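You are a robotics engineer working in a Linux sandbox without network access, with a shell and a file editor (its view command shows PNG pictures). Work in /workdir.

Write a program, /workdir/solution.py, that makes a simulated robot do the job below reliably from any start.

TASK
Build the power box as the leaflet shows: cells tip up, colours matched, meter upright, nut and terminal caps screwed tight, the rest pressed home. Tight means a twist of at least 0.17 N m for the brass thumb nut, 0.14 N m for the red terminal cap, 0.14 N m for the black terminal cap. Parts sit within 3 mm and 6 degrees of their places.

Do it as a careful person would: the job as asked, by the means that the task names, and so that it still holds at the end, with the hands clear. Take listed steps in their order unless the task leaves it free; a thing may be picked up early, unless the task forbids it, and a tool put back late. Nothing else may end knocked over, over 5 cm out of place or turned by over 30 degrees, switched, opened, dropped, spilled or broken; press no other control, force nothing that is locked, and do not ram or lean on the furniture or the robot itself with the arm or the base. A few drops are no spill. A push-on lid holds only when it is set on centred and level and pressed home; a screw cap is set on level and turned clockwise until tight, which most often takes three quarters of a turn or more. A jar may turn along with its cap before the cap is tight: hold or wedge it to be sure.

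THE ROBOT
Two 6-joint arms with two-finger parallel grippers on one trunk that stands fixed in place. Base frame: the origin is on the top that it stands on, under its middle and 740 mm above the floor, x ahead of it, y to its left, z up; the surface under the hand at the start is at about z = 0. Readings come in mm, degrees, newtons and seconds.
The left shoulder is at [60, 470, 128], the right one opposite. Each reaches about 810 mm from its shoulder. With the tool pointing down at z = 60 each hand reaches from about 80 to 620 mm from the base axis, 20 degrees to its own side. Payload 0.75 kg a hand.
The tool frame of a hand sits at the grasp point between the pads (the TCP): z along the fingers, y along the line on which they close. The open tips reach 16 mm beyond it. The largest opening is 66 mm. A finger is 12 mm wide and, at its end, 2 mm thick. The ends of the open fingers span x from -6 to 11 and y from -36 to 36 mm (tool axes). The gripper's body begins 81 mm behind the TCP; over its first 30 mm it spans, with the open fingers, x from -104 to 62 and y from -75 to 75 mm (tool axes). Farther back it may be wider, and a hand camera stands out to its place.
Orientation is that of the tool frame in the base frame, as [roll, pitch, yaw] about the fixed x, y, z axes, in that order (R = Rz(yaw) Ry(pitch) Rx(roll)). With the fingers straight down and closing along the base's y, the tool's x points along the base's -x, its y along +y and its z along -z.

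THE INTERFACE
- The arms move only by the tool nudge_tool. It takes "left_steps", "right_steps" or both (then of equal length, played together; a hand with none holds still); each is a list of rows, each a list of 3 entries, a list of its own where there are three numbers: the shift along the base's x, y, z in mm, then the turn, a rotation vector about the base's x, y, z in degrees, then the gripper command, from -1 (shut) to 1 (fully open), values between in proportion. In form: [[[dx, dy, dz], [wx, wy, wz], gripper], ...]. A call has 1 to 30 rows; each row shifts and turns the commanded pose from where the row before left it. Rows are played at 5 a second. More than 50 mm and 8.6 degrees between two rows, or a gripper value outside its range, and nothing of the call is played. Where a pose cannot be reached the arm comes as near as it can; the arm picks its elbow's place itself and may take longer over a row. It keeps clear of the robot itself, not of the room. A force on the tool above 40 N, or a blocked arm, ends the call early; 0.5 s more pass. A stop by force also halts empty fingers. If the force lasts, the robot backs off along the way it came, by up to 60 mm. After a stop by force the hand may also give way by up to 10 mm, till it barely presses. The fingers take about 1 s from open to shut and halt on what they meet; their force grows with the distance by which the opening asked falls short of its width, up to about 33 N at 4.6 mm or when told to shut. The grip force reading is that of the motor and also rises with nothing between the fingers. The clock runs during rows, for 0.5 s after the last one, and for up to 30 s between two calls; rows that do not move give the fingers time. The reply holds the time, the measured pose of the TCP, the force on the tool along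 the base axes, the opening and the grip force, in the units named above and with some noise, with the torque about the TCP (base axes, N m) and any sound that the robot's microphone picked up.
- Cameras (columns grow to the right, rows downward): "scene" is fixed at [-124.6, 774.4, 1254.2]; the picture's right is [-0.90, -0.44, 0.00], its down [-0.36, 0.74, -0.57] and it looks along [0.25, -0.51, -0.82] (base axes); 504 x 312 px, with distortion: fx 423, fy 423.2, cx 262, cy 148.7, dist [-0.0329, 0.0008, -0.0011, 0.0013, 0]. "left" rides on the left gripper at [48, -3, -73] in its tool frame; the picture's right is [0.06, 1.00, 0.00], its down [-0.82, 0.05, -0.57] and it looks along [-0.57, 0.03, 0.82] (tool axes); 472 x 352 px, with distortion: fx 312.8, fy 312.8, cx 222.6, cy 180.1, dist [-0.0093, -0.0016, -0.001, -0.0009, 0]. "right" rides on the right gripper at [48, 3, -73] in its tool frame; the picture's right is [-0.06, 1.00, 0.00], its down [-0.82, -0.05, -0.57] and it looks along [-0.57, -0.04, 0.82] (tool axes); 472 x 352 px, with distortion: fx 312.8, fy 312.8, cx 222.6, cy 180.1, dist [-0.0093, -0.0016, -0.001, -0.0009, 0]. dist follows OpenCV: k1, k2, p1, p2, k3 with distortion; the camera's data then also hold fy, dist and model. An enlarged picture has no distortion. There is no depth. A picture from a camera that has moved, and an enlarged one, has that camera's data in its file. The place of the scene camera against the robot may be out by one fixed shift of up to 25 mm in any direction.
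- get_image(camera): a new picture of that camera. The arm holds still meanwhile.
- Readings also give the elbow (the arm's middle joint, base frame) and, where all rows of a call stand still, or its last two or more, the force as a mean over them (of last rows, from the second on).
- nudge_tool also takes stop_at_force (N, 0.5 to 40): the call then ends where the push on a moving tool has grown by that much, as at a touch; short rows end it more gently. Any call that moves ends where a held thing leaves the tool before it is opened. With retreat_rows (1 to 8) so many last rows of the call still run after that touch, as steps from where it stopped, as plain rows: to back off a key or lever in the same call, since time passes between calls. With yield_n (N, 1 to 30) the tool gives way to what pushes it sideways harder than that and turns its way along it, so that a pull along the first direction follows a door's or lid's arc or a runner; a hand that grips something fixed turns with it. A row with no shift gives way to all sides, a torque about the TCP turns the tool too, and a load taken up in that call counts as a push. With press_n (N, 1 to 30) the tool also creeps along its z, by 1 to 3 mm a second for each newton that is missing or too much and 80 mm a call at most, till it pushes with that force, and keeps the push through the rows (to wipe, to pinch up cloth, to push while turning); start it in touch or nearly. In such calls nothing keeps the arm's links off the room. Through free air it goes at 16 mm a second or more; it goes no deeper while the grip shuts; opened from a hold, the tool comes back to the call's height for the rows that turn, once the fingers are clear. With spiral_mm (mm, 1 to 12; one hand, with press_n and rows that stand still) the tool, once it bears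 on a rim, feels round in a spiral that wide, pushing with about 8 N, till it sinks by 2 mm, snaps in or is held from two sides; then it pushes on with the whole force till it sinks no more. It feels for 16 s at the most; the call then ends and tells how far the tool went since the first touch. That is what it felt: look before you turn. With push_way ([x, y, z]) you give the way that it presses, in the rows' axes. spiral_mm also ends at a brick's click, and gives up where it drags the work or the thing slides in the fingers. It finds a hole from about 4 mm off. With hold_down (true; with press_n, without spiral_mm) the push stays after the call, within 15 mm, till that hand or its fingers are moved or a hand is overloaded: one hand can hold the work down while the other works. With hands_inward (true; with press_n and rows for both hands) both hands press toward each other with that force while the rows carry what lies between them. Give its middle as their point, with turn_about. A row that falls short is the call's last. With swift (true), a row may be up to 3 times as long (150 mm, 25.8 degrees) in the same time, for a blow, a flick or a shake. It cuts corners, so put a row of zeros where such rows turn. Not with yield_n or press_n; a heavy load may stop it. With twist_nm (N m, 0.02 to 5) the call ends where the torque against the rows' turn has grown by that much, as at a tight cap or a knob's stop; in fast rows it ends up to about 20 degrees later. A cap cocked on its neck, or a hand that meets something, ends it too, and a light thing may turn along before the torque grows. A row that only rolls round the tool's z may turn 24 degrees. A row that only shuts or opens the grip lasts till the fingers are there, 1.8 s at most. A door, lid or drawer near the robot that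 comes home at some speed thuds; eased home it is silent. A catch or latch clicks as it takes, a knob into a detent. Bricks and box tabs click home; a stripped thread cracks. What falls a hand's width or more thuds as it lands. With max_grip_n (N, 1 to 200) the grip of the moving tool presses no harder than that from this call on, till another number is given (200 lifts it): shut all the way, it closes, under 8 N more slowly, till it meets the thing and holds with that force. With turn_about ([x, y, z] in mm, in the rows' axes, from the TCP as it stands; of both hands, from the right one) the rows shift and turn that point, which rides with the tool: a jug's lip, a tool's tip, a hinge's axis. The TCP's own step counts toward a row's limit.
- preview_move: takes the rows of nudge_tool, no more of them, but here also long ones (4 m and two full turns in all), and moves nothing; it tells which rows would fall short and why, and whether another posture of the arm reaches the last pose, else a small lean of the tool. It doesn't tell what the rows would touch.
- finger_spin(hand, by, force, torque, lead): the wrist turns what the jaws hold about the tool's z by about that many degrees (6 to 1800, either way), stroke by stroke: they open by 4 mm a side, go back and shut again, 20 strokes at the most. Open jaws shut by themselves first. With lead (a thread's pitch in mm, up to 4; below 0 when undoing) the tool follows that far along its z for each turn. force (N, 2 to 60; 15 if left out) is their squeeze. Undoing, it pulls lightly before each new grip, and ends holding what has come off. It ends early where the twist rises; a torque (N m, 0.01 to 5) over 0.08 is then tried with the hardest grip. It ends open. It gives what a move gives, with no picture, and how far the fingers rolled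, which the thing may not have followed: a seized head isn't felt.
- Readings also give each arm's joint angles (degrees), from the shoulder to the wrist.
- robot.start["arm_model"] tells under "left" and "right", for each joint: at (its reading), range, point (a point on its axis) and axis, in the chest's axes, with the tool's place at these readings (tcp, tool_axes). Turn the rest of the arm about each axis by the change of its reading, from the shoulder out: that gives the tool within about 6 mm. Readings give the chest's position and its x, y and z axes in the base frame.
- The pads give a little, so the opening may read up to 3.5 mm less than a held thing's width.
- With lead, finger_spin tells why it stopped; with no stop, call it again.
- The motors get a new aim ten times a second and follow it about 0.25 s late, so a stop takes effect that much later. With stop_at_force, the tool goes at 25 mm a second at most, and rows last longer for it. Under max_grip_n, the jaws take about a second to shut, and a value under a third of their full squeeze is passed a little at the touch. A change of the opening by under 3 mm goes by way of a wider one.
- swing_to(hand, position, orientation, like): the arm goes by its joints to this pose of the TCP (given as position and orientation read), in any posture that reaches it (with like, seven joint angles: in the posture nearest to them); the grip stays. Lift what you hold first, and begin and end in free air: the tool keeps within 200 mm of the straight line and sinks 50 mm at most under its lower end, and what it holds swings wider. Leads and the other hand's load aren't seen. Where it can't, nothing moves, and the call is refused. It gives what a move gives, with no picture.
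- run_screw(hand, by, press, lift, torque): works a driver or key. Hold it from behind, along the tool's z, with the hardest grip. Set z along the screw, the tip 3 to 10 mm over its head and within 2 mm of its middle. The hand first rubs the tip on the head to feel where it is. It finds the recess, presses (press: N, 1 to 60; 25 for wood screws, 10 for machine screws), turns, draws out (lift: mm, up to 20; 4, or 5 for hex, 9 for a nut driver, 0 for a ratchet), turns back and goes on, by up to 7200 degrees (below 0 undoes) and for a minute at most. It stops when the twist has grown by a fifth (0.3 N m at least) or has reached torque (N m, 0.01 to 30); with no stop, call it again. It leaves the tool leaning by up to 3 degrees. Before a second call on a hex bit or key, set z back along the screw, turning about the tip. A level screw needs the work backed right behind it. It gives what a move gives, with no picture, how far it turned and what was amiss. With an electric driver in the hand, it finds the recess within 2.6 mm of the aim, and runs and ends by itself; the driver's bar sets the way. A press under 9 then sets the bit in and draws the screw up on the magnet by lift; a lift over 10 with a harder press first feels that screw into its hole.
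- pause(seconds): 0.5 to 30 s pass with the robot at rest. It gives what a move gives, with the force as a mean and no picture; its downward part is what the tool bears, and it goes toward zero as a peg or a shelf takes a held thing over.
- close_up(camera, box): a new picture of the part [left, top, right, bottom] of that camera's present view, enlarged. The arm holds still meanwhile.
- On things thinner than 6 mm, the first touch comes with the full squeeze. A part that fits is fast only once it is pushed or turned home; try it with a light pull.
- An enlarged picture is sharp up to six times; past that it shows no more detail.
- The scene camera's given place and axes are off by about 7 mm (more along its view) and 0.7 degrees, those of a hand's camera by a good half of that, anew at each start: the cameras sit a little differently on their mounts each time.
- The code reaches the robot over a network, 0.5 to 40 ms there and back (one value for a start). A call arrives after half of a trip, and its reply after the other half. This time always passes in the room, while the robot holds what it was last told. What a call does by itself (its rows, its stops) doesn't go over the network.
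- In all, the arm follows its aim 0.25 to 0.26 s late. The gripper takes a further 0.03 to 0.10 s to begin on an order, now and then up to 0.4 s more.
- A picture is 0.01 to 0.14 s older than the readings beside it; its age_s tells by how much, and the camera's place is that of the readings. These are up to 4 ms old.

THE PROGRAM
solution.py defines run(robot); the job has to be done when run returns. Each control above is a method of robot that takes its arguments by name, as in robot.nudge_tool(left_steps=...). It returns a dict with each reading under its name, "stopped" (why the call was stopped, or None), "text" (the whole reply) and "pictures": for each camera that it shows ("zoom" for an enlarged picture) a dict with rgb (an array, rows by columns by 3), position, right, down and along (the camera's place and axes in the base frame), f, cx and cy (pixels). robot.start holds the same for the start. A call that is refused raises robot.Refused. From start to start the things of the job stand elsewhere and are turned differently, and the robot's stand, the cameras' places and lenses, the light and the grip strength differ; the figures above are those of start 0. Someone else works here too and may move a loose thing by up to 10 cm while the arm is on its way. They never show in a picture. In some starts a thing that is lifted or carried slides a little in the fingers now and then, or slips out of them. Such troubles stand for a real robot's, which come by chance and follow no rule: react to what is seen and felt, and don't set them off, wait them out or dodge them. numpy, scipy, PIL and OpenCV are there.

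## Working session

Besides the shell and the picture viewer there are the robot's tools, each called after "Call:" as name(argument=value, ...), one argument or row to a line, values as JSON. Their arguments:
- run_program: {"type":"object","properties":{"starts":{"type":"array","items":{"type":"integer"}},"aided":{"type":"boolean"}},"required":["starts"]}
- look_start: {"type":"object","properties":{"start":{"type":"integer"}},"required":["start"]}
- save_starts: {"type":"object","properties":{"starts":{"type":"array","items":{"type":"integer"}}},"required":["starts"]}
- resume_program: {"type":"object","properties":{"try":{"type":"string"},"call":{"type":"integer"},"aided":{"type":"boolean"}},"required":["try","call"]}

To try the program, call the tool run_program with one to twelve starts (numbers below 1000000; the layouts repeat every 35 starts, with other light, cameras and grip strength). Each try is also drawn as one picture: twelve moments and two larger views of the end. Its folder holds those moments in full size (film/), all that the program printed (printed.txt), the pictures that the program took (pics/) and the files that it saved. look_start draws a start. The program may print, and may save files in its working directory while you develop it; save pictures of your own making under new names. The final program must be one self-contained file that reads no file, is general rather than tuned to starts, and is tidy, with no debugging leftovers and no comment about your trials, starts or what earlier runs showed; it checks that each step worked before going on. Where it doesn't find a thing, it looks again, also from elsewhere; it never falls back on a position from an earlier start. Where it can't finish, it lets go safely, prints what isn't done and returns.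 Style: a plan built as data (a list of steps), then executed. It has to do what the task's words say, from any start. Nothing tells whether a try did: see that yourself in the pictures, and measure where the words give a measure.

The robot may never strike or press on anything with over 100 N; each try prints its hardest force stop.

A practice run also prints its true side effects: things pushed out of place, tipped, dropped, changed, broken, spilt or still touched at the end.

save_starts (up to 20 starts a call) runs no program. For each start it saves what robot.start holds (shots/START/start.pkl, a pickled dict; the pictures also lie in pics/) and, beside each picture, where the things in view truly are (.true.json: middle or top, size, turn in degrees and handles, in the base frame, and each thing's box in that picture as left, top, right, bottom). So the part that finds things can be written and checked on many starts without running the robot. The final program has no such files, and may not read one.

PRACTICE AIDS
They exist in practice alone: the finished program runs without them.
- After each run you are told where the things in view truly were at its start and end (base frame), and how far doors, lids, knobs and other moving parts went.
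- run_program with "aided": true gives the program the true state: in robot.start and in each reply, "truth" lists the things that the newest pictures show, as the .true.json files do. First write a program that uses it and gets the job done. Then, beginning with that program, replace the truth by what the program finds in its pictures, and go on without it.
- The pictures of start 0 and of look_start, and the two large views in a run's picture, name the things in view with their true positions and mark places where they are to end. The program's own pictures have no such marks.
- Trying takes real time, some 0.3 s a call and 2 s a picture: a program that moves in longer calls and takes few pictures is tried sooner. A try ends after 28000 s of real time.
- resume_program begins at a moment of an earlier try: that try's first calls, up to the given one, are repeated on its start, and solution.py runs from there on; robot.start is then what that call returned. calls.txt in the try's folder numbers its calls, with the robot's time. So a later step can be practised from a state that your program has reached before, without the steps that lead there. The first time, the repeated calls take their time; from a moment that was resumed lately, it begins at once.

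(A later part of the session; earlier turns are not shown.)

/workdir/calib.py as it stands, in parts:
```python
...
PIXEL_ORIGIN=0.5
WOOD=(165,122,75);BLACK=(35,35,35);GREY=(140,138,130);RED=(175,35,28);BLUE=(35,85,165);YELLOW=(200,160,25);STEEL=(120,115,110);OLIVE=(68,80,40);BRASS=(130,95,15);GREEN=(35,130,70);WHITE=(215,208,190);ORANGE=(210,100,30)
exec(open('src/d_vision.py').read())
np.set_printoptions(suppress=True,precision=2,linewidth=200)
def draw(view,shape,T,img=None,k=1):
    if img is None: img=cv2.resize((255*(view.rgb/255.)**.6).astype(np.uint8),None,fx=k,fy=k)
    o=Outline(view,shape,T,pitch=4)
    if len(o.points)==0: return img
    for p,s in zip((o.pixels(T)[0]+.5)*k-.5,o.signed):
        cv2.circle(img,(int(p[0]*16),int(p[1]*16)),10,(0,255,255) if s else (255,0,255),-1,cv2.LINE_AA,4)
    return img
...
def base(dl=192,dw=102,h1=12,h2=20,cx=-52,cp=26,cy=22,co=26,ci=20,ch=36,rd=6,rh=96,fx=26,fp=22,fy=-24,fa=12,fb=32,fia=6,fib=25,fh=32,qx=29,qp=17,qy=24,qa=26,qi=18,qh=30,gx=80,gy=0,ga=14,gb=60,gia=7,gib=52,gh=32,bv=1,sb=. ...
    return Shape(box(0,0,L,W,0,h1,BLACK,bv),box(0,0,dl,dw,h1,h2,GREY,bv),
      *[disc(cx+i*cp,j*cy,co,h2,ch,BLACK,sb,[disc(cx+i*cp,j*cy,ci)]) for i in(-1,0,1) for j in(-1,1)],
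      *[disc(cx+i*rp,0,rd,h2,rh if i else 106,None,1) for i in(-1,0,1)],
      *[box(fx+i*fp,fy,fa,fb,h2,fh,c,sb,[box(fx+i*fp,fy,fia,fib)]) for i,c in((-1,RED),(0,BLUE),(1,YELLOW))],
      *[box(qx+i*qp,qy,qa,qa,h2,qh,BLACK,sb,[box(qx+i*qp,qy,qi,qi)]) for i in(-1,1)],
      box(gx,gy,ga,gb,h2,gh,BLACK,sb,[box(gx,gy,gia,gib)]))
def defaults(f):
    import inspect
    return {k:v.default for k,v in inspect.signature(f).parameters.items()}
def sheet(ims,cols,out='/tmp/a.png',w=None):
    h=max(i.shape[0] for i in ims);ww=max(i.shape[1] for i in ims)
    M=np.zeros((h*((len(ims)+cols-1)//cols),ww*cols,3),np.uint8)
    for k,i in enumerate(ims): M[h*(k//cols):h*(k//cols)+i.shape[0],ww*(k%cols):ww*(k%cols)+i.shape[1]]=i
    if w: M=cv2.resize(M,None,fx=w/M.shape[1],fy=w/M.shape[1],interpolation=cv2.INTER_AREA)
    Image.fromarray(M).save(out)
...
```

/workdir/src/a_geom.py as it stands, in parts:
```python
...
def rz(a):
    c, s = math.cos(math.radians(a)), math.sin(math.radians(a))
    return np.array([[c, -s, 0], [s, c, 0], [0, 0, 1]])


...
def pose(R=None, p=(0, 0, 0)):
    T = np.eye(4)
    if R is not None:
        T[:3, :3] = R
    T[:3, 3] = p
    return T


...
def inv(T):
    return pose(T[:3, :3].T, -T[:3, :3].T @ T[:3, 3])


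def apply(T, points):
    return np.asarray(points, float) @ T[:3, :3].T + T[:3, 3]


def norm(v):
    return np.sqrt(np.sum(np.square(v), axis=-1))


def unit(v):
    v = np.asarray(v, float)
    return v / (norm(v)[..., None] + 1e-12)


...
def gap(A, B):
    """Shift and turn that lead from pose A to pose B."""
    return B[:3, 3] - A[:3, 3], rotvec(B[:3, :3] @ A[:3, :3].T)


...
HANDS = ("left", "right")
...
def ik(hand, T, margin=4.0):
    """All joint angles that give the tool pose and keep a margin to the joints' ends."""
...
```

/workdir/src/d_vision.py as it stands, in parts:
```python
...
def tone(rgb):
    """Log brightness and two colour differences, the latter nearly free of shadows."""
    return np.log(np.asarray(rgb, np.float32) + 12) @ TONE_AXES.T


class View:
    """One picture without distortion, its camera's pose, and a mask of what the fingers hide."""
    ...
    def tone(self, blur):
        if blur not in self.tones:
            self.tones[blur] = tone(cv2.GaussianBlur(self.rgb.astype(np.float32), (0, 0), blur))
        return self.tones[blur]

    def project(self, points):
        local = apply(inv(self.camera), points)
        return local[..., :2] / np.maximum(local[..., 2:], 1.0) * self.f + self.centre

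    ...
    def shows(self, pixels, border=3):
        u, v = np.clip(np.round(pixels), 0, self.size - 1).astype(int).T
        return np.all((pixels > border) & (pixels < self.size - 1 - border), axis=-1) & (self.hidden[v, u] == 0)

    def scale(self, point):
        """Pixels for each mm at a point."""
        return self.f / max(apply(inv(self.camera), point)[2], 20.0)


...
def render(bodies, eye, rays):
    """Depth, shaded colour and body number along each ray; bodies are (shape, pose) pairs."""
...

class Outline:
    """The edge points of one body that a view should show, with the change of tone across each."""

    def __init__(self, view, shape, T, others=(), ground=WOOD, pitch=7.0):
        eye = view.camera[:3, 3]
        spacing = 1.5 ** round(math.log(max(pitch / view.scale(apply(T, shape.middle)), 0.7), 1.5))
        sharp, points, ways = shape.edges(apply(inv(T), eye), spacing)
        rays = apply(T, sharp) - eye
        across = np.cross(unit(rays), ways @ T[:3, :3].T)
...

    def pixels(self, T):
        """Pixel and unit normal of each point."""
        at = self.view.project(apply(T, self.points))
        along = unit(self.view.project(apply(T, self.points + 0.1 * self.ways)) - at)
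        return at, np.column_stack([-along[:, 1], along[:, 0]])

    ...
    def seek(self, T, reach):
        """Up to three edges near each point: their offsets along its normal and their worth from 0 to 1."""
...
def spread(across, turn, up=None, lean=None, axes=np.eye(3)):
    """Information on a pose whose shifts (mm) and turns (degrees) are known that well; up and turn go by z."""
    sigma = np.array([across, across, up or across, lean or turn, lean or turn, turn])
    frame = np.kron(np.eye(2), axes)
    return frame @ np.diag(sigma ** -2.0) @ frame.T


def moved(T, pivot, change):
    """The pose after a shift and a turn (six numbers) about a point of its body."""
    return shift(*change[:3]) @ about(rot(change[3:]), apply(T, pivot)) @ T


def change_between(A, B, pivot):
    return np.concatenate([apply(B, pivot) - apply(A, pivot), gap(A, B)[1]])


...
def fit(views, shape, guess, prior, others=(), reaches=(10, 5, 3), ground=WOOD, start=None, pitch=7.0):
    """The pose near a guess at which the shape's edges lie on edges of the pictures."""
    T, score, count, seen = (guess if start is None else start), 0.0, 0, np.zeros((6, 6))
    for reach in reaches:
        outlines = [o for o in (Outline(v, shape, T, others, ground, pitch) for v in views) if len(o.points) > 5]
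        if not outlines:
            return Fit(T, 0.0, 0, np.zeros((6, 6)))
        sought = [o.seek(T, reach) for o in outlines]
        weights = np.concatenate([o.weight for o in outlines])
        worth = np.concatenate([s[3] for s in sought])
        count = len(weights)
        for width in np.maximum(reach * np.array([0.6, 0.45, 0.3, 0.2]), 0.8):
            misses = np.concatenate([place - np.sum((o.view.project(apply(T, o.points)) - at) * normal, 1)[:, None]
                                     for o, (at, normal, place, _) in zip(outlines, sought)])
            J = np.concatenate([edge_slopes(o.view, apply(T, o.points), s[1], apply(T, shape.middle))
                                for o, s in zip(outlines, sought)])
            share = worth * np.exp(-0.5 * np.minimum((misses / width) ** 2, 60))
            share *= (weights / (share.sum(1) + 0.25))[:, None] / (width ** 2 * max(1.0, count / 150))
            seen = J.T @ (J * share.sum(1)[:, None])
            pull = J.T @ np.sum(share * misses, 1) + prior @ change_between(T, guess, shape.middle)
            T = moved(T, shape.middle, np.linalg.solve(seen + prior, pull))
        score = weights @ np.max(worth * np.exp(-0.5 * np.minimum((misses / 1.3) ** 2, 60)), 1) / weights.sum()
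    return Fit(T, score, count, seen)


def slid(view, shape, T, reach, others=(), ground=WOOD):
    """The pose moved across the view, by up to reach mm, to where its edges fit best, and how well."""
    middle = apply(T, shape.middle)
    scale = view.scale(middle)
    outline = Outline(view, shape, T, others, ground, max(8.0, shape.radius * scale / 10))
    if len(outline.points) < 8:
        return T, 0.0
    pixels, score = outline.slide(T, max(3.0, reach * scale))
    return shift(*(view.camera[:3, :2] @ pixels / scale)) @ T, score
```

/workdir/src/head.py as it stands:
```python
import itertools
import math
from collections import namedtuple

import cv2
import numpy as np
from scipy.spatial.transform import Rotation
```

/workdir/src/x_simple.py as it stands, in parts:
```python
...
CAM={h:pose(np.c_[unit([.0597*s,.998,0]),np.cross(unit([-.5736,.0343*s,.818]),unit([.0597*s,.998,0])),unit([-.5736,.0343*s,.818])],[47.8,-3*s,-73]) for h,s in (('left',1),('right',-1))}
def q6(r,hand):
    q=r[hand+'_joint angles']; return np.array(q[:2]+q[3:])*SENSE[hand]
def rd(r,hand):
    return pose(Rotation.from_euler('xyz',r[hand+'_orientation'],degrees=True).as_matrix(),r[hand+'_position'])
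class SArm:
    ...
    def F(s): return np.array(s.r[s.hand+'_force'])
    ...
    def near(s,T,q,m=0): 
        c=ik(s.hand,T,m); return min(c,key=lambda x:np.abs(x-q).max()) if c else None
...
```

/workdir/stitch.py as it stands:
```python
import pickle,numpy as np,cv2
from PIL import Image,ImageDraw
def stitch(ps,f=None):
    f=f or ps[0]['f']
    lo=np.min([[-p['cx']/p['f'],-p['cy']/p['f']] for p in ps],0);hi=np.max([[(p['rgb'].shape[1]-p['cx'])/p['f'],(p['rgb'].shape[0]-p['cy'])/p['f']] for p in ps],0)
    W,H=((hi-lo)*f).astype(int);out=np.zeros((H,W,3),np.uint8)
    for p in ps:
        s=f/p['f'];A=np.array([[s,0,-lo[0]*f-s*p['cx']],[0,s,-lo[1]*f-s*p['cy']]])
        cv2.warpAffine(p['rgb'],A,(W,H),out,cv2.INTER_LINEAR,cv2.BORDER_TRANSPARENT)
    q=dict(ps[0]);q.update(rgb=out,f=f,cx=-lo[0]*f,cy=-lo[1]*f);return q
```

Call:
run_program(
  starts=[17,0,8,10,15,29],
  aided=true,
)

```text
start 17: the program ran to its end; ended at 317 s after 262 calls; force stops 0; side effects: none; picture: runs/009_start17/film.png
truly, at the start (base frame, mm): power box base middle [348.0, -18.0, 53.0], turned -89.0 degrees; battery cell middle [153.0, 66.0, 33.0], turned -34.0 degrees; battery cell middle [184.0, 228.0, 33.0], turned -165.0 degrees; battery cell middle [217.0, 127.0, 9.0], turned 128.0 degrees; battery cell middle [159.0, 319.0, 33.0], turned 26.0 degrees; battery cell middle [267.0, 402.0, 33.0], turned 78.0 degrees; battery cell middle [462.0, -35.0, 33.0], turned -88.0 degrees; contact plate middle [272.0, -214.0, 14.0], turned -99.0 degrees; brass thumb nut middle [62.0, -180.0, 8.0], turned 13.0 degrees; red fuse middle [225.0, 301.0, 17.0], turned 62.0 degrees; blue fuse middle [163.0, 178.0, 17.0], turned -46.0 degrees; yellow fuse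 middle [490.0, 297.0, 17.0], turned -113.0 degrees; relay middle [466.0, 66.0, 18.0], turned 64.0 degrees; relay middle [204.0, 351.0, 18.0], turned -46.0 degrees; finned charger middle [176.0, -30.0, 8.0], turned 91.0 degrees; power box hood middle [552.0, -338.0, 68.0], turned -38.0 degrees
truly, at the end (base frame, mm): power box base middle [370.0, 4.0, 53.0], turned -90.0 degrees; battery cell middle [153.0, 66.0, 33.0], turned -34.0 degrees; battery cell middle [184.0, 228.0, 33.0], turned -165.0 degrees; battery cell middle [217.0, 127.0, 9.0], turned 128.0 degrees; battery cell middle [159.0, 319.0, 33.0], turned 26.0 degrees; battery cell middle [267.0, 402.0, 33.0], turned 78.0 degrees; battery cell middle [462.0, -35.0, 33.0], turned -88.0 degrees; contact plate middle [272.0, -214.0, 14.0], turned -99.0 degrees; brass thumb nut middle [62.0, -180.0, 8.0], turned 13.0 degrees; red fuse middle [225.0, 301.0, 17.0], turned 62.0 degrees; blue fuse middle [163.0, 178.0, 17.0], turned -46.0 degrees; yellow fuse middle [490.0, 297.0, 17.0], turned -113.0 degrees; relay middle [466.0, 66.0, 18.0], turned 64.0 degrees; relay middle [204.0, 351.0, 18.0], turned -46.0 degrees; finned charger middle [176.0, -30.0, 8.0], turned 91.0 degrees; power box hood middle [552.0, -338.0, 68.0], turned -38.0 degrees

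start 0: the program ran to its end; ended at 314 s after 247 calls; force stops 0; side effects: none; picture: runs/009_start0/film.png
truly, at the start (base frame, mm): power box base middle [360.0, -29.0, 53.0], turned -89.0 degrees; battery cell middle [239.0, 62.0, 33.0], turned 71.0 degrees; battery cell middle [370.0, 309.0, 38.0], turned 142.0 degrees; battery cell middle [101.0, 184.0, 33.0], turned 83.0 degrees; battery cell middle [111.0, -69.0, 33.0], turned -42.0 degrees; contact plate middle [234.0, -86.0, 14.0], turned -98.0 degrees; brass thumb nut middle [458.0, 11.0, 8.0], turned -93.0 degrees; red fuse middle [465.0, 307.0, 17.0], turned -48.0 degrees; blue fuse middle [216.0, -1.0, 17.0], turned -49.0 degrees; yellow fuse middle [220.0, 105.0, 17.0], turned 139.0 degrees; relay middle [97.0, 130.0, 18.0], turned -140.0 degrees; relay middle [295.0, 398.0, 18.0], turned 44.0 degrees; finned charger middle [210.0, 402.0, 8.0], turned 95.0 degrees; power box hood middle [391.0, -274.0, 68.0], turned -90.0 degrees; volt meter middle [295.0, -342.0, 13.0], turned 140.0 degrees; charging outlet middle [491.0, -414.0, 13.0], turned -158.0 degrees
truly, at the end (base frame, mm): power box base middle [360.0, -29.0, 53.0], turned -89.0 degrees; battery cell middle [239.0, 62.0, 33.0], turned 71.0 degrees; battery cell middle [370.0, 309.0, 38.0], turned 142.0 degrees; battery cell middle [195.0, 254.0, 33.0], turned 93.0 degrees; battery cell middle [101.0, 184.0, 33.0], turned 83.0 degrees; battery cell middle [216.0, 156.0, 33.0], turned 106.0 degrees; battery cell middle [111.0, -69.0, 33.0], turned -42.0 degrees; contact plate middle [234.0, -86.0, 14.0], turned -98.0 degrees; brass thumb nut middle [458.0, 11.0, 8.0], turned -93.0 degrees; blue fuse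 middle [216.0, -1.0, 17.0], turned -49.0 degrees; yellow fuse middle [220.0, 105.0, 17.0], turned 139.0 degrees; relay middle [97.0, 130.0, 18.0], turned -140.0 degrees; relay middle [295.0, 398.0, 18.0], turned 44.0 degrees; finned charger middle [210.0, 402.0, 8.0], turned 95.0 degrees; power box hood middle [391.0, -274.0, 68.0], turned -90.0 degrees; volt meter middle [295.0, -342.0, 13.0], turned 140.0 degrees

start 8: the program ran to its end; ended at 333 s after 252 calls; force stops 0; side effects: none; picture: runs/009_start8/film.png
truly, at the start (base frame, mm): power box base middle [345.0, 42.0, 53.0], turned -90.0 degrees; battery cell middle [288.0, 461.0, 33.0], turned 145.0 degrees; battery cell middle [212.0, 207.0, 9.0], turned 91.0 degrees; battery cell middle [341.0, 356.0, 38.0], turned 180.0 degrees; battery cell middle [357.0, 455.0, 33.0], turned 132.0 degrees; battery cell middle [244.0, 43.0, 33.0], turned -76.0 degrees; battery cell middle [539.0, 312.0, 33.0], turned -125.0 degrees; contact plate middle [240.0, -176.0, 14.0], turned -97.0 degrees; brass thumb nut middle [145.0, 45.0, 8.0], turned -94.0 degrees; red fuse middle [202.0, 285.0, 17.0], turned -60.0 degrees; blue fuse middle [395.0, 409.0, 17.0], turned -108.0 degrees; yellow fuse middle [520.0, 440.0, 17.0], turned -84.0 degrees; relay middle [451.0, 58.0, 18.0], turned -71.0 degrees; relay middle [136.0, 184.0, 18.0], turned -30.0 degrees; finned charger middle [477.0, 362.0, 11.0], turned -180.0 degrees; power box hood middle [410.0, -187.0, 68.0], turned -91.0 degrees
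truly, at the end (base frame, mm): power box base middle [345.0, 42.0, 53.0], turned -90.0 degrees; battery cell middle [288.0, 461.0, 33.0], turned 145.0 degrees; battery cell middle [212.0, 207.0, 9.0], turned 91.0 degrees; battery cell middle [341.0, 356.0, 38.0], turned 180.0 degrees; battery cell middle [357.0, 455.0, 33.0], turned 132.0 degrees; battery cell middle [244.0, 43.0, 33.0], turned -76.0 degrees; battery cell middle [539.0, 312.0, 33.0], turned -125.0 degrees; contact plate middle [240.0, -176.0, 14.0], turned -97.0 degrees; brass thumb nut middle [145.0, 45.0, 8.0], turned -94.0 degrees; red fuse middle [202.0, 285.0, 17.0], turned -60.0 degrees; blue fuse middle [395.0, 409.0, 17.0], turned -108.0 degrees; yellow fuse middle [520.0, 440.0, 17.0], turned -84.0 degrees; relay middle [451.0, 58.0, 18.0], turned -71.0 degrees; relay middle [136.0, 184.0, 18.0], turned -30.0 degrees; finned charger middle [477.0, 362.0, 11.0], turned -180.0 degrees; power box hood middle [410.0, -187.0, 68.0], turned -91.0 degrees

start 10: the program ran to its end; ended at 260 s after 245 calls; force stops 0; side effects: none; picture: runs/009_start10/film.png
truly, at the start (base frame, mm): power box base middle [239.0, -71.0, 53.0], turned -179.0 degrees; battery cell middle [551.0, 274.0, 33.0], turned -63.0 degrees; battery cell middle [116.0, 200.0, 33.0], turned 36.0 degrees; battery cell middle [314.0, 110.0, 33.0], turned 134.0 degrees; battery cell middle [488.0, 150.0, 33.0], turned 85.0 degrees; battery cell middle [207.0, 327.0, 33.0], turned 25.0 degrees; battery cell middle [383.0, 160.0, 38.0], turned 179.0 degrees; contact plate middle [250.0, -193.0, 14.0], turned -90.0 degrees; brass thumb nut middle [356.0, -184.0, 8.0], turned -156.0 degrees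; red fuse middle [314.0, 45.0, 17.0], turned 109.0 degrees; blue fuse middle [92.0, 96.0, 17.0], turned -42.0 degrees; yellow fuse middle [301.0, 381.0, 17.0], turned 165.0 degrees; relay middle [432.0, -69.0, 18.0], turned 97.0 degrees; relay middle [358.0, 108.0, 18.0], turned -66.0 degrees; finned charger middle [178.0, 121.0, 8.0], turned -87.0 degrees; power box hood middle [472.0, -346.0, 68.0], turned -117.0 degrees
truly, at the end (base frame, mm): power box base middle [239.0, -71.0, 53.0], turned -179.0 degrees; battery cell middle [551.0, 274.0, 33.0], turned -63.0 degrees; battery cell middle [116.0, 200.0, 33.0], turned 36.0 degrees; battery cell middle [314.0, 110.0, 33.0], turned 134.0 degrees; battery cell middle [488.0, 150.0, 33.0], turned 85.0 degrees; battery cell middle [207.0, 327.0, 33.0], turned 25.0 degrees; battery cell middle [383.0, 160.0, 38.0], turned 179.0 degrees; contact plate middle [250.0, -193.0, 14.0], turned -90.0 degrees; brass thumb nut middle [356.0, -184.0, 8.0], turned -156.0 degrees; red fuse middle [314.0, 45.0, 17.0], turned 109.0 degrees; blue fuse middle [92.0, 96.0, 17.0], turned -42.0 degrees; relay middle [432.0, -69.0, 18.0], turned 97.0 degrees; relay middle [358.0, 108.0, 18.0], turned -66.0 degrees; finned charger middle [178.0, 121.0, 8.0], turned -87.0 degrees; power box hood middle [472.0, -346.0, 68.0], turned -117.0 degrees; volt meter middle [187.0, -315.0, 13.0], turned -53.0 degrees

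start 15: the program ran to its end; ended at 293 s after 249 calls; force stops 0; side effects: none; picture: runs/009_start15/film.png
truly, at the start (base frame, mm): power box base middle [334.0, 25.0, 53.0], turned 87.0 degrees; battery cell middle [232.0, 82.0, 33.0], turned 37.0 degrees; battery cell middle [154.0, 138.0, 33.0], turned 147.0 degrees; battery cell middle [371.0, 460.0, 33.0], turned -164.0 degrees; battery cell middle [178.0, 279.0, 33.0], turned 72.0 degrees; battery cell middle [131.0, 331.0, 33.0], turned 171.0 degrees; contact plate middle [194.0, -67.0, 14.0], turned -110.0 degrees; brass thumb nut middle [267.0, -151.0, 8.0], turned -131.0 degrees; red fuse middle [221.0, 386.0, 17.0], turned 129.0 degrees; blue fuse middle [567.0, 345.0, 17.0], turned 36.0 degrees; yellow fuse middle [455.0, 136.0, 17.0], turned 106.0 degrees; relay middle [190.0, 29.0, 18.0], turned -75.0 degrees; relay middle [450.0, -71.0, 18.0], turned -41.0 degrees; finned charger middle [269.0, 196.0, 13.0], turned 87.0 degrees; power box hood middle [403.0, -208.0, 68.0], turned -94.0 degrees; volt meter middle [402.0, -406.0, 13.0], turned -130.0 degrees
truly, at the end (base frame, mm): power box base middle [334.0, 25.0, 53.0], turned 87.0 degrees; battery cell middle [232.0, 82.0, 33.0], turned 37.0 degrees; battery cell middle [331.0, 424.0, 33.0], turned -171.0 degrees; battery cell middle [154.0, 138.0, 33.0], turned 147.0 degrees; battery cell middle [371.0, 460.0, 33.0], turned -164.0 degrees; battery cell middle [178.0, 279.0, 33.0], turned 72.0 degrees; battery cell middle [131.0, 331.0, 33.0], turned 171.0 degrees; contact plate middle [194.0, -67.0, 14.0], turned -110.0 degrees; brass thumb nut middle [267.0, -151.0, 8.0], turned -131.0 degrees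; red fuse middle [221.0, 386.0, 17.0], turned 129.0 degrees; blue fuse middle [567.0, 345.0, 17.0], turned 36.0 degrees; yellow fuse middle [455.0, 136.0, 17.0], turned 106.0 degrees; relay middle [190.0, 29.0, 18.0], turned -75.0 degrees; relay middle [450.0, -71.0, 18.0], turned -41.0 degrees; finned charger middle [269.0, 196.0, 13.0], turned 87.0 degrees; power box hood middle [403.0, -208.0, 68.0], turned -94.0 degrees

start 29: the program ran to its end; ended at 276 s after 247 calls; force stops 0; side effects: none; picture: runs/009_start29/film.png
truly, at the start (base frame, mm): power box base middle [217.0, -83.0, 53.0], turned -23.0 degrees; battery cell middle [243.0, 306.0, 33.0], turned 146.0 degrees; battery cell middle [201.0, 49.0, 33.0], turned 146.0 degrees; battery cell middle [468.0, 90.0, 33.0], turned -25.0 degrees; battery cell middle [387.0, 228.0, 38.0], turned -146.0 degrees; battery cell middle [305.0, 303.0, 33.0], turned 141.0 degrees; battery cell middle [398.0, -37.0, 33.0], turned 47.0 degrees; contact plate middle [261.0, -241.0, 14.0], turned -78.0 degrees; brass thumb nut middle [295.0, -406.0, 8.0], turned 73.0 degrees; red fuse middle [112.0, 49.0, 17.0], turned 60.0 degrees; blue fuse middle [485.0, 202.0, 17.0], turned -58.0 degrees; yellow fuse middle [226.0, 266.0, 6.0], turned 131.0 degrees; relay middle [444.0, -84.0, 18.0], turned -115.0 degrees; relay middle [509.0, 288.0, 18.0], turned -74.0 degrees; finned charger middle [417.0, 75.0, 31.0], turned 6.0 degrees; power box hood middle [444.0, -384.0, 68.0], turned 13.0 degrees
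truly, at the end (base frame, mm): power box base middle [217.0, -83.0, 53.0], turned -23.0 degrees; battery cell middle [243.0, 306.0, 33.0], turned 146.0 degrees; battery cell middle [201.0, 49.0, 33.0], turned 146.0 degrees; battery cell middle [468.0, 90.0, 33.0], turned -25.0 degrees; battery cell middle [387.0, 228.0, 38.0], turned -146.0 degrees; battery cell middle [305.0, 303.0, 33.0], turned 141.0 degrees; battery cell middle [398.0, -37.0, 33.0], turned 47.0 degrees; contact plate middle [261.0, -241.0, 14.0], turned -78.0 degrees; brass thumb nut middle [295.0, -406.0, 8.0], turned 73.0 degrees; red fuse middle [112.0, 49.0, 17.0], turned 60.0 degrees; blue fuse middle [485.0, 202.0, 17.0], turned -58.0 degrees; yellow fuse middle [226.0, 266.0, 6.0], turned 131.0 degrees; relay middle [444.0, -84.0, 18.0], turned -115.0 degrees; relay middle [509.0, 288.0, 18.0], turned -74.0 degrees; finned charger middle [417.0, 75.0, 31.0], turned 6.0 degrees; power box hood middle [444.0, -384.0, 68.0], turned 13.0 degrees
```

```bash
cd /workdir; cat runs/009*/log.txt | sort | uniq -c; for d in runs/009*; do stat -c '%y %n' $d/pics/000_left.png $d/log.pkl; done | cut -c12-19,36-; python3 - <<'E'
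exec(open('calib.py').read())
b,log=pickle.load(open('runs/009_start17/log.pkl','rb'))
g=lambda p:(255*(p['rgb']/255.)**.5).astype(np.uint8)
H=[l for l in log if l[0]=='hand'];F=[l for l in log if l[0]=='finger']
sheet([g(l[3][0])[::-1,::-1] for l in H]+[g(l[3][1])[::-1,::-1] for l in H]+[g(F[i][3][0]) for i in (0,1,2,6)],4)
print([(p['f'],p['cx'],p['cy'],p['rgb'].shape) for p in F[0][3]],[l[2][l[1]+'_opening'] for l in F])
E
```

```text
00:00:00 runs/009_start0/pics/000_left.png
21:51:43 runs/009_start0/log.pkl
00:00:00 runs/009_start10/pics/000_left.png
21:50:55 runs/009_start10/log.pkl
00:00:00 runs/009_start15/pics/000_left.png
21:51:15 runs/009_start15/log.pkl
00:00:00 runs/009_start17/pics/000_left.png
21:51:40 runs/009_start17/log.pkl
00:00:00 runs/009_start29/pics/000_left.png
21:50:53 runs/009_start29/log.pkl
00:00:00 runs/009_start8/pics/000_left.png
21:51:47 runs/009_start8/log.pkl
[(308.0, 222.4, 178.9, (351, 472, 3)), (496.9, 237.3, 223.1, (351, 472, 3))] [65.9, 33.0, 0.0, 65.5, 65.9, 33.0, 0.0, 65.7]cat: 'runs/009*/log.txt': No such file or directory
```

View /tmp/a.png

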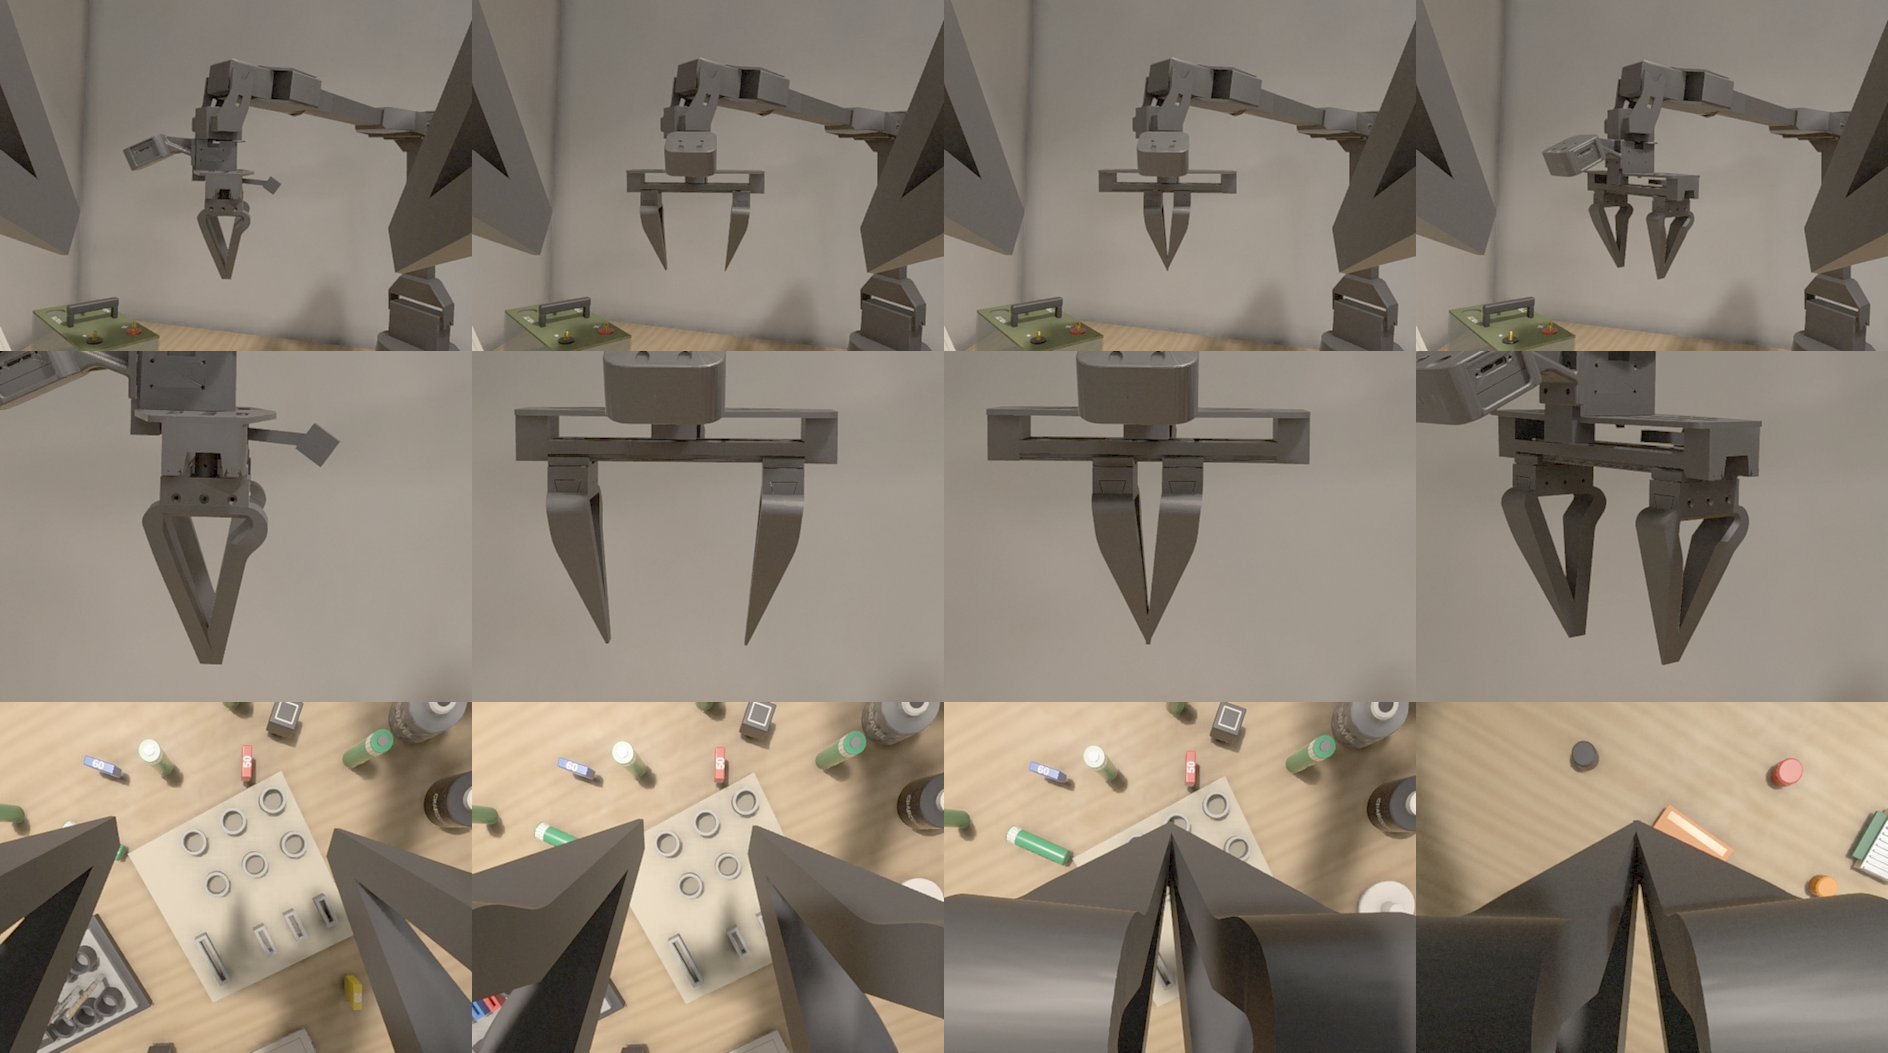

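```bash
cd /workdir
python3 - <<'E'
s=open('src/d_vision.py').read()
a=s.index("class Outline:");b=s.index("    def pixels(self, T):")
s=s[:a]+'''def outline_of(view, shape, T, others=(), ground=WOOD, pitch=7.0):
    """The edges of a body that the view should show, about pitch pixels apart."""
    if isinstance(shape, Jaws):
        return Outline(view, *shape.rims(), T)
    eye, bodies = view.camera[:3, 3], [(shape, T), *others]
    spacing = 1.5 ** round(math.log(max(pitch / view.scale(apply(T, shape.middle)), 0.7), 1.5))
    outside, points, ways = shape.edges(apply(inv(T), eye), spacing)
    rays = apply(T, outside) - eye
    across = np.cross(unit(rays), ways @ T[:3, :3].T)
    keep = view.shows(view.project(rays + eye)) & (norm(across) > 0.2)
    keep[keep] = (1 - render(bodies, eye, rays[keep])[0]) * norm(rays[keep]) < 0.3
    points, ways, rays, across = points[keep], ways[keep], rays[keep], unit(across[keep])
    far = norm(rays)
    nudge = across * np.maximum(0.1, 0.6 * far / view.f)[:, None]
    depth, colour, _ = render(bodies, eye, np.concatenate([rays - nudge, rays + nudge]))
    if ground is not None:
        colour[np.isinf(depth)] = ground
    step = np.diff(tone(colour).reshape(2, len(rays), 3), axis=0)[0]
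    keep = ~((norm(step) < 0.05) & ((depth.reshape(2, len(rays)).max(0) - 1) * far < 1 + 6 * norm(nudge)))
    return Outline(view, points[keep], ways[keep], step[keep], T)


class Outline:
    """Edge points of one body in one view, with the change of tone that is expected across each."""

    def __init__(self, view, points, ways, step, T):
        keep = view.shows(view.project(apply(T, points)))
        self.view, self.points, self.ways, step = view, points[keep], ways[keep], step[keep]
        self.signed = norm(step) > 0.5
        self.step = np.where(self.signed[:, None], unit(step), 0.0).astype(np.float32)
        self.weight = np.where(self.signed, 1.0, np.where(np.isnan(step[:, 0]), 0.7, 0.3))

'''+s[b:]
s=s.replace("(Outline(v, shape, T, others, ground, pitch)","(outline_of(v, shape, T, others, ground, pitch)").replace("outline = Outline(view, shape","outline = outline_of(view, shape")
open('src/d_vision.py','w').write(s)
s=open('calib.py').read().replace('=Outline(','=outline_of(')
s+='''
class Jaws:
    def __init__(s,opening=66,xa=5,xb=-5,z=16,y0=0,t=2,ox=.33,oy=.5,ix=.3,iy=.1):
        s.middle=np.zeros(3);s.radius=50
        h=opening/2+y0
        A,B,C=np.array([xa,h,z]),np.array([xb,h,z]),np.array([xa,h+t,z])
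        P=[];W=[]
        for a,b,n in ((C+np.array([ox,oy,-1])*30,C,30),(C,A,2),(A,B,14),(B,B+np.array([-ix,iy,-1])*45,30)):
            p=a+(b-a)*np.linspace(0,1,n+2)[1:-1,None];w=np.tile(unit(b-a),(n,1))
            P+=[p,p*[1,-1,1]];W+=[w,-w*[1,-1,1]]
        s.P=np.concatenate(P);s.W=np.concatenate(W)
    def rims(s): return s.P,s.W,np.tile([1.,.2,.3],(len(s.P),1))
    def edges(s,*a): return s.P,s.P,s.W
exec(open('src/x_simple.py').read())
'''
open('calib.py','w').write(s)
E
cat > /tmp/c1.py <<'E'
exec(open('calib.py').read())
from scipy.optimize import least_squares
data=[]
for st in (17,0,8,10,15,29):
    b,log=pickle.load(open(f'runs/009_start{st}/log.pkl','rb'))
    for h in HANDS:
        F=[l for l in log if l[0]=='finger' and l[1]==h]
        data.append((h,[(l[2][h+'_opening'],View(l[3][1],CAM[h])) for l in (F[0],F[1],F[3])]))
par=defaults(Jaws.__init__);[par.pop(k) for k in('s','opening')];keys=list(par);x0=np.array([par[k] for k in keys],float)
Ts=[]
for h,vs in data:
    T,s=slid(vs[0][1],Jaws(),np.eye(4),8);f=fit([vs[0][1]],Jaws(),np.eye(4),spread(4,.4),start=T,reaches=(20,14,10));Ts.append(change_between(np.eye(4),f.T,np.zeros(3)))
x=np.r_[x0,np.ravel(Ts)]
for reach in (25,15,8,4,3):
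    M=[]
    for i,(h,vs) in enumerate(data):
        T=moved(np.eye(4),np.zeros(3),x[9+6*i:15+6*i])
        for op,v in vs:
            J=Jaws(op,*x[:9]);keep=v.shows(v.project(apply(T,J.P)));o=outline_of(v,J,T);at,n,pl,w=o.seek(T,reach)
            M.append((i,op,v,keep,at+n*pl[:,:1],n,w[:,0]>.6))
    def res(x):
        r=[(np.sum((v.project(apply(moved(np.eye(4),np.zeros(3),x[9+6*i:15+6*i]),Jaws(op,*x[:9]).P[keep]))-at)*n,1))[ok] for i,op,v,keep,at,n,ok in M]
        return np.concatenate(r+[(x[9:].reshape(-1,6)/[4,4,4,.4,.4,.4]).ravel(),[(x[2]-16)*0]])
    o=least_squares(res,x,loss='soft_l1',max_nfev=12);x=o.x;print(reach,np.median(np.abs(o.fun)),len(o.fun))
print({k:round(v,3) for k,v in zip(keys,x)});print(x[9:].reshape(-1,6))
pickle.dump(x,open('/tmp/jaws.pkl','wb'))
sheet([draw(data[i][1][j][1],Jaws(data[i][1][j][0],*x[:9]),moved(np.eye(4),np.zeros(3),x[9+6*i:15+6*i])) for i,j in((0,0),(1,1),(4,0))],3)
E
python3 /tmp/c1.py
```

```text
25 0.19253568052702158 3842
15 0.14515942914079707 3858
8 0.12406965801239954 3838
4 0.1149468927837396 3801
3 0.11213569949693375 3786
{'xa': np.float64(9.431), 'xb': np.float64(-0.59), 'z': np.float64(15.427), 'y0': np.float64(-0.101), 't': np.float64(1.601), 'ox': np.float64(0.189), 'oy': np.float64(0.472), 'ix': np.float64(0.363), 'iy': np.float64(0.101)}
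[[-0.22  0.64 -2.56  0.24 -0.06  0.01]
 [ 0.88  0.26 -3.87 -0.08  0.19 -0.44]
 [ 0.19  0.1   2.38  0.43  0.29  0.29]
 [ 0.47  0.81 -4.48 -0.1   0.2  -0.06]
 [ 2.14  2.66  6.25 -0.01  0.41 -0.21]
 [ 3.76  2.79 -4.47 -0.16 -0.08 -0.28]
 [ 3.11  0.27 -1.28 -0.02 -0.16  0.02]
 [ 3.73 -0.64 -0.42  0.26  0.3   0.02]
 [-2.65  1.52  2.46  0.27 -0.27 -0.1 ]
 [-4.23 -3.88 -1.19  0.23 -0.01 -0.12]
 [-7.15 -0.04  7.73 -0.    0.2  -0.34]
 [-3.09  3.02  3.34 -0.31 -0.33 -0.49]]
```

View /tmp/a.png

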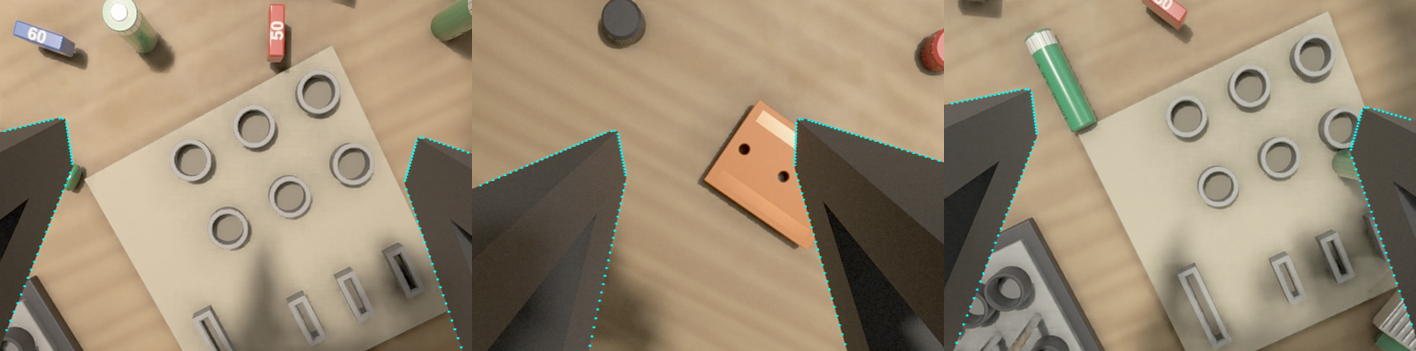

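```bash
cd /workdir; cat > /tmp/c1.py <<'E'
exec(open('calib.py').read())
par,_,_=pickle.load(open('base.pkl','rb'));B=base(**par)
x=pickle.load(open('/tmp/jaws.pkl','rb'))[9:].reshape(6,2,6)
out={}
for si,st in enumerate((17,0,8,10,15,29)):
    b,log=pickle.load(open(f'runs/009_start{st}/log.pkl','rb'))
    T0=pose(rz(b['yaw']),b['centre'][:2]+[0]);rows=[]
    for name,h,r,ps,cmd in log:
        if name not in('base','step'): continue
        v=View(ps[0]);p=dict(ps[0]);p.update(rgb=cv2.resize(p['rgb'],None,fx=.5,fy=.5,interpolation=cv2.INTER_AREA),f=p['f']/2,cx=p['cx']/2,cy=p['cy']/2);v2=View(p)
        best=None
        for dy in (0,-4,4):
            T,s=slid(v2,B,T0@pose(rz(dy)),60);f=fit([v2],B,T,spread(20,5),reaches=(6,5,4,3));f=fit([v],B,f.T,spread(20,5),reaches=(6,4,3,3))
            if best is None or f.score>best.score: best=f
            if best.score>.55: break
        mount=inv(moved(np.eye(4),np.zeros(3),x[si,HANDS.index(h)]))@CAM[h]
        rows.append(dict(name=name,h=h,r=r,cmd=cmd,read=v.read,BinC=inv(v.read)@best.T,score=best.score,mount=mount,info=best.information,T=best.T))
    print(st,np.sort([r['score'] for r in rows])[[0,3,6,10,20,50,-1]])
    out[st]=(T0,rows)
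pickle.dump(out,open('kin.pkl','wb'))
E
time python3 /tmp/c1.py; cat > /tmp/c2.py <<'E'
exec(open('calib.py').read())
out=pickle.load(open('kin.pkl','rb'))
T0,rows=out[0]
for r in rows[:30]:
    tool=T0@inv(r['BinC'])@inv(r['mount']);R=rd(r['r'],r['h']);q=q6(r['r'],r['h'])
    c=ik(r['h'],tool,0);c0=ik(r['h'],r['read']@inv(CAM[r['h']]),0);near=lambda c:min(c,key=lambda x:abs(x-q).max())
    print(r['name'],'%.2f'%r['score'],q.round(0),np.round(gap(R,tool),1).ravel(),(near(c)-near(c0)).round(1) if c and c0 else None)
E
python3 /tmp/c2.py
```

```text
17 [0.51 0.55 0.56 0.57 0.61 0.65 0.75]
0 [0.52 0.54 0.55 0.62 0.63 0.67 0.8 ]
8 [0.53 0.55 0.55 0.56 0.61 0.65 0.73]
10 [0.46 0.48 0.48 0.51 0.55 0.64 0.72]
15 [0.52 0.55 0.56 0.57 0.6  0.66 0.74]
29 [0.45 0.46 0.47 0.49 0.52 0.58 0.77]
base 0.69 [-71.   7.  98.  46.  55.  68.] [-1.5  5.7 -4.6 -2.3  3.6  3.1] [ 1.1 -0.5  0.3 -3.7  0.1 -1.4]
base 0.66 [-63.  20.  53.  21. 104.  58.] [-4.4  0.9 -2.6 -2.2  2.9  1.4] [ 1.1 -0.8  1.  -3.7 -0.4 -1.5]
base 0.64 [-68.  26.  39. -11. 106. -76.] [-2.4  2.9  4.8 -1.4  3.6  0.9] [ 1.5 -0.9  1.1 -4.  -0.4 -1. ]
base 0.62 [-56.   9.  81.  13.  54. 132.] [-2.2  2.6  1.2 -2.7  3.3  2.2] [ 1.  -0.6  0.3 -3.4  0.1 -1.3]
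base 0.74 [-67.  -3.  90.  13.  86.  13.] [-5.2  0.2 -0.6 -2.2  3.5  2.2] [ 1.5 -0.4  0.1 -4.   0.  -0.9]
base 0.70 [-46.  -4.  91.   6.  71.  78.] [-3.8 -0.9  1.4 -3.1  2.8  2.1] [ 1.3 -0.4  0.  -3.8  0.2 -1. ]
base 0.65 [-78.  22.  65.  46.  85.  85.] [-2.3  5.  -6.9 -2.   3.4  2. ] [ 1.  -0.8  0.9 -3.6 -0.2 -1.8]
base 0.69 [-75.  35.  52.  13.  98. -42.] [-2.9  2.4  0.4 -1.6  3.8  2.3] [ 1.4 -0.8  0.8 -4.1 -0.3 -1.1]
base 0.68 [-69.  23.  71.  23.  88.  29.] [-4.4  1.9 -1.9 -2.   3.4  2.7] [ 1.2 -0.5  0.2 -3.9  0.2 -1.2]
base 0.69 [-74.  32.  43.  22. 116.   8.] [-2.6  2.  -2.2 -1.7  3.2  1.6] [ 1.2 -0.8  1.1 -4.  -0.4 -1.5]
step 0.68 [-73.  33.  41.  22. 116.   9.] [-2.8  2.1 -2.3 -1.7  3.1  1.5] [ 1.2 -0.9  1.2 -4.  -0.5 -1.5]
step 0.69 [-74.  33.  42.  22. 116.   8.] [-2.5  2.  -1.9 -1.7  3.2  1.5] [ 1.2 -0.9  1.1 -4.  -0.5 -1.5]
step 0.68 [-74.  32.  46.  21. 115.   8.] [-3.   2.3 -2.2 -1.7  3.2  1.7] [ 1.2 -0.9  1.  -3.9 -0.4 -1.4]
step 0.69 [-74.  33.  42.  21. 116.   8.] [-2.6  2.2 -1.9 -1.6  3.2  1.6] [ 1.2 -0.9  1.1 -4.  -0.4 -1.5]
step 0.68 [-74.  34.  37.  22. 120.   9.] [-2.5  2.1 -2.3 -1.6  3.1  1.3] [ 1.2 -1.2  1.7 -4.  -0.7 -1.7]
step 0.69 [-74.  34.  41.  22. 117.   8.] [-2.5  2.2 -2.1 -1.6  3.1  1.5] [ 1.2 -1.   1.3 -4.  -0.5 -1.5]
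step 0.68 [-74.  34.  42.  21. 116.  16.] [-2.7  2.2 -2.1 -1.6  3.2  1.6] [ 1.2 -1.   1.3 -3.9 -0.5 -1.5]
step 0.69 [-74.  34.  43.  21. 116.   8.] [-2.6  2.1 -2.  -1.6  3.2  1.6] [ 1.2 -0.8  1.1 -3.9 -0.4 -1.5]
base 0.54 [ -71.   33.   44.   -2.   87. -110.] [-2.   3.2  3.2 -1.8  3.8  1.6] [ 1.4 -1.4  2.  -4.  -1.  -1. ]
base 0.72 [-62.  17.  54.   6. 113.  10.] [-3.8  0.4  1.8 -1.8  3.1  1.4] [ 1.3 -0.3 -0.2 -3.8  0.4 -1.2]
base 0.69 [-47.  -5. 112.   2.  29. 118.] [ 0.7  3.6  2.6 -3.3  3.1  3. ] [ 1.2 -0.5  0.2 -4.   0.1 -0.9]
base 0.76 [-75.  12.  92.  23.  73. -11.] [-3.8  2.8 -1.8 -1.9  3.6  3.2] [ 1.4 -0.5  0.2 -4.  -0.1 -1. ]
base 0.70 [-53.  -8. 108.  18.  42.  92.] [-1.3  2.8  0.  -3.1  3.3  2.7] [ 1.3 -0.5  0.1 -4.   0.1 -0.9]
base 0.74 [-22.   1.  93. -25.  92.  54.] [ 1.1 -3.2  7.5 -3.3  1.8  2.3] [ 1.5  0.1 -0.4 -3.7  0.6 -0.9]
base 0.61 [-53.   5.  97.   8.  36. 129.] [ 0.1  3.5  1.7 -3.   3.3  2.8] [ 1.1 -0.6  0.3 -3.5  0.  -1.3]
base 0.64 [-59.   8.  73.  22.  77.  93.] [-4.1  1.5 -2.3 -2.8  3.2  1.7] [ 1.1 -0.7  0.6 -3.6 -0.1 -1.4]
base 0.56 [-70.  32.  54.   1.  86. -82.] [-2.3  2.4  2.8 -1.9  3.8  2.2] [ 1.4 -1.1  1.4 -4.  -0.7 -1. ]
base 0.69 [-65.  22.  60.  13. 101.  19.] [-4.4  1.   0.1 -2.   3.2  2. ] [ 1.2 -0.5  0.3 -3.8  0.  -1.2]
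step 0.70 [-64.  22.  60.  13. 102.  20.] [-4.3  0.8 -0.3 -2.   3.2  2. ] [ 1.2 -0.5  0.3 -3.8  0.  -1.2]
step 0.69 [-65.  22.  60.  13. 102.  19.] [-4.3  0.4  0.1 -2.   3.2  2. ] [ 1.2 -0.4  0.2 -3.8  0.1 -1.2]
real	1m42.380s
user	2m13.574s
sys	0m3.235s
```

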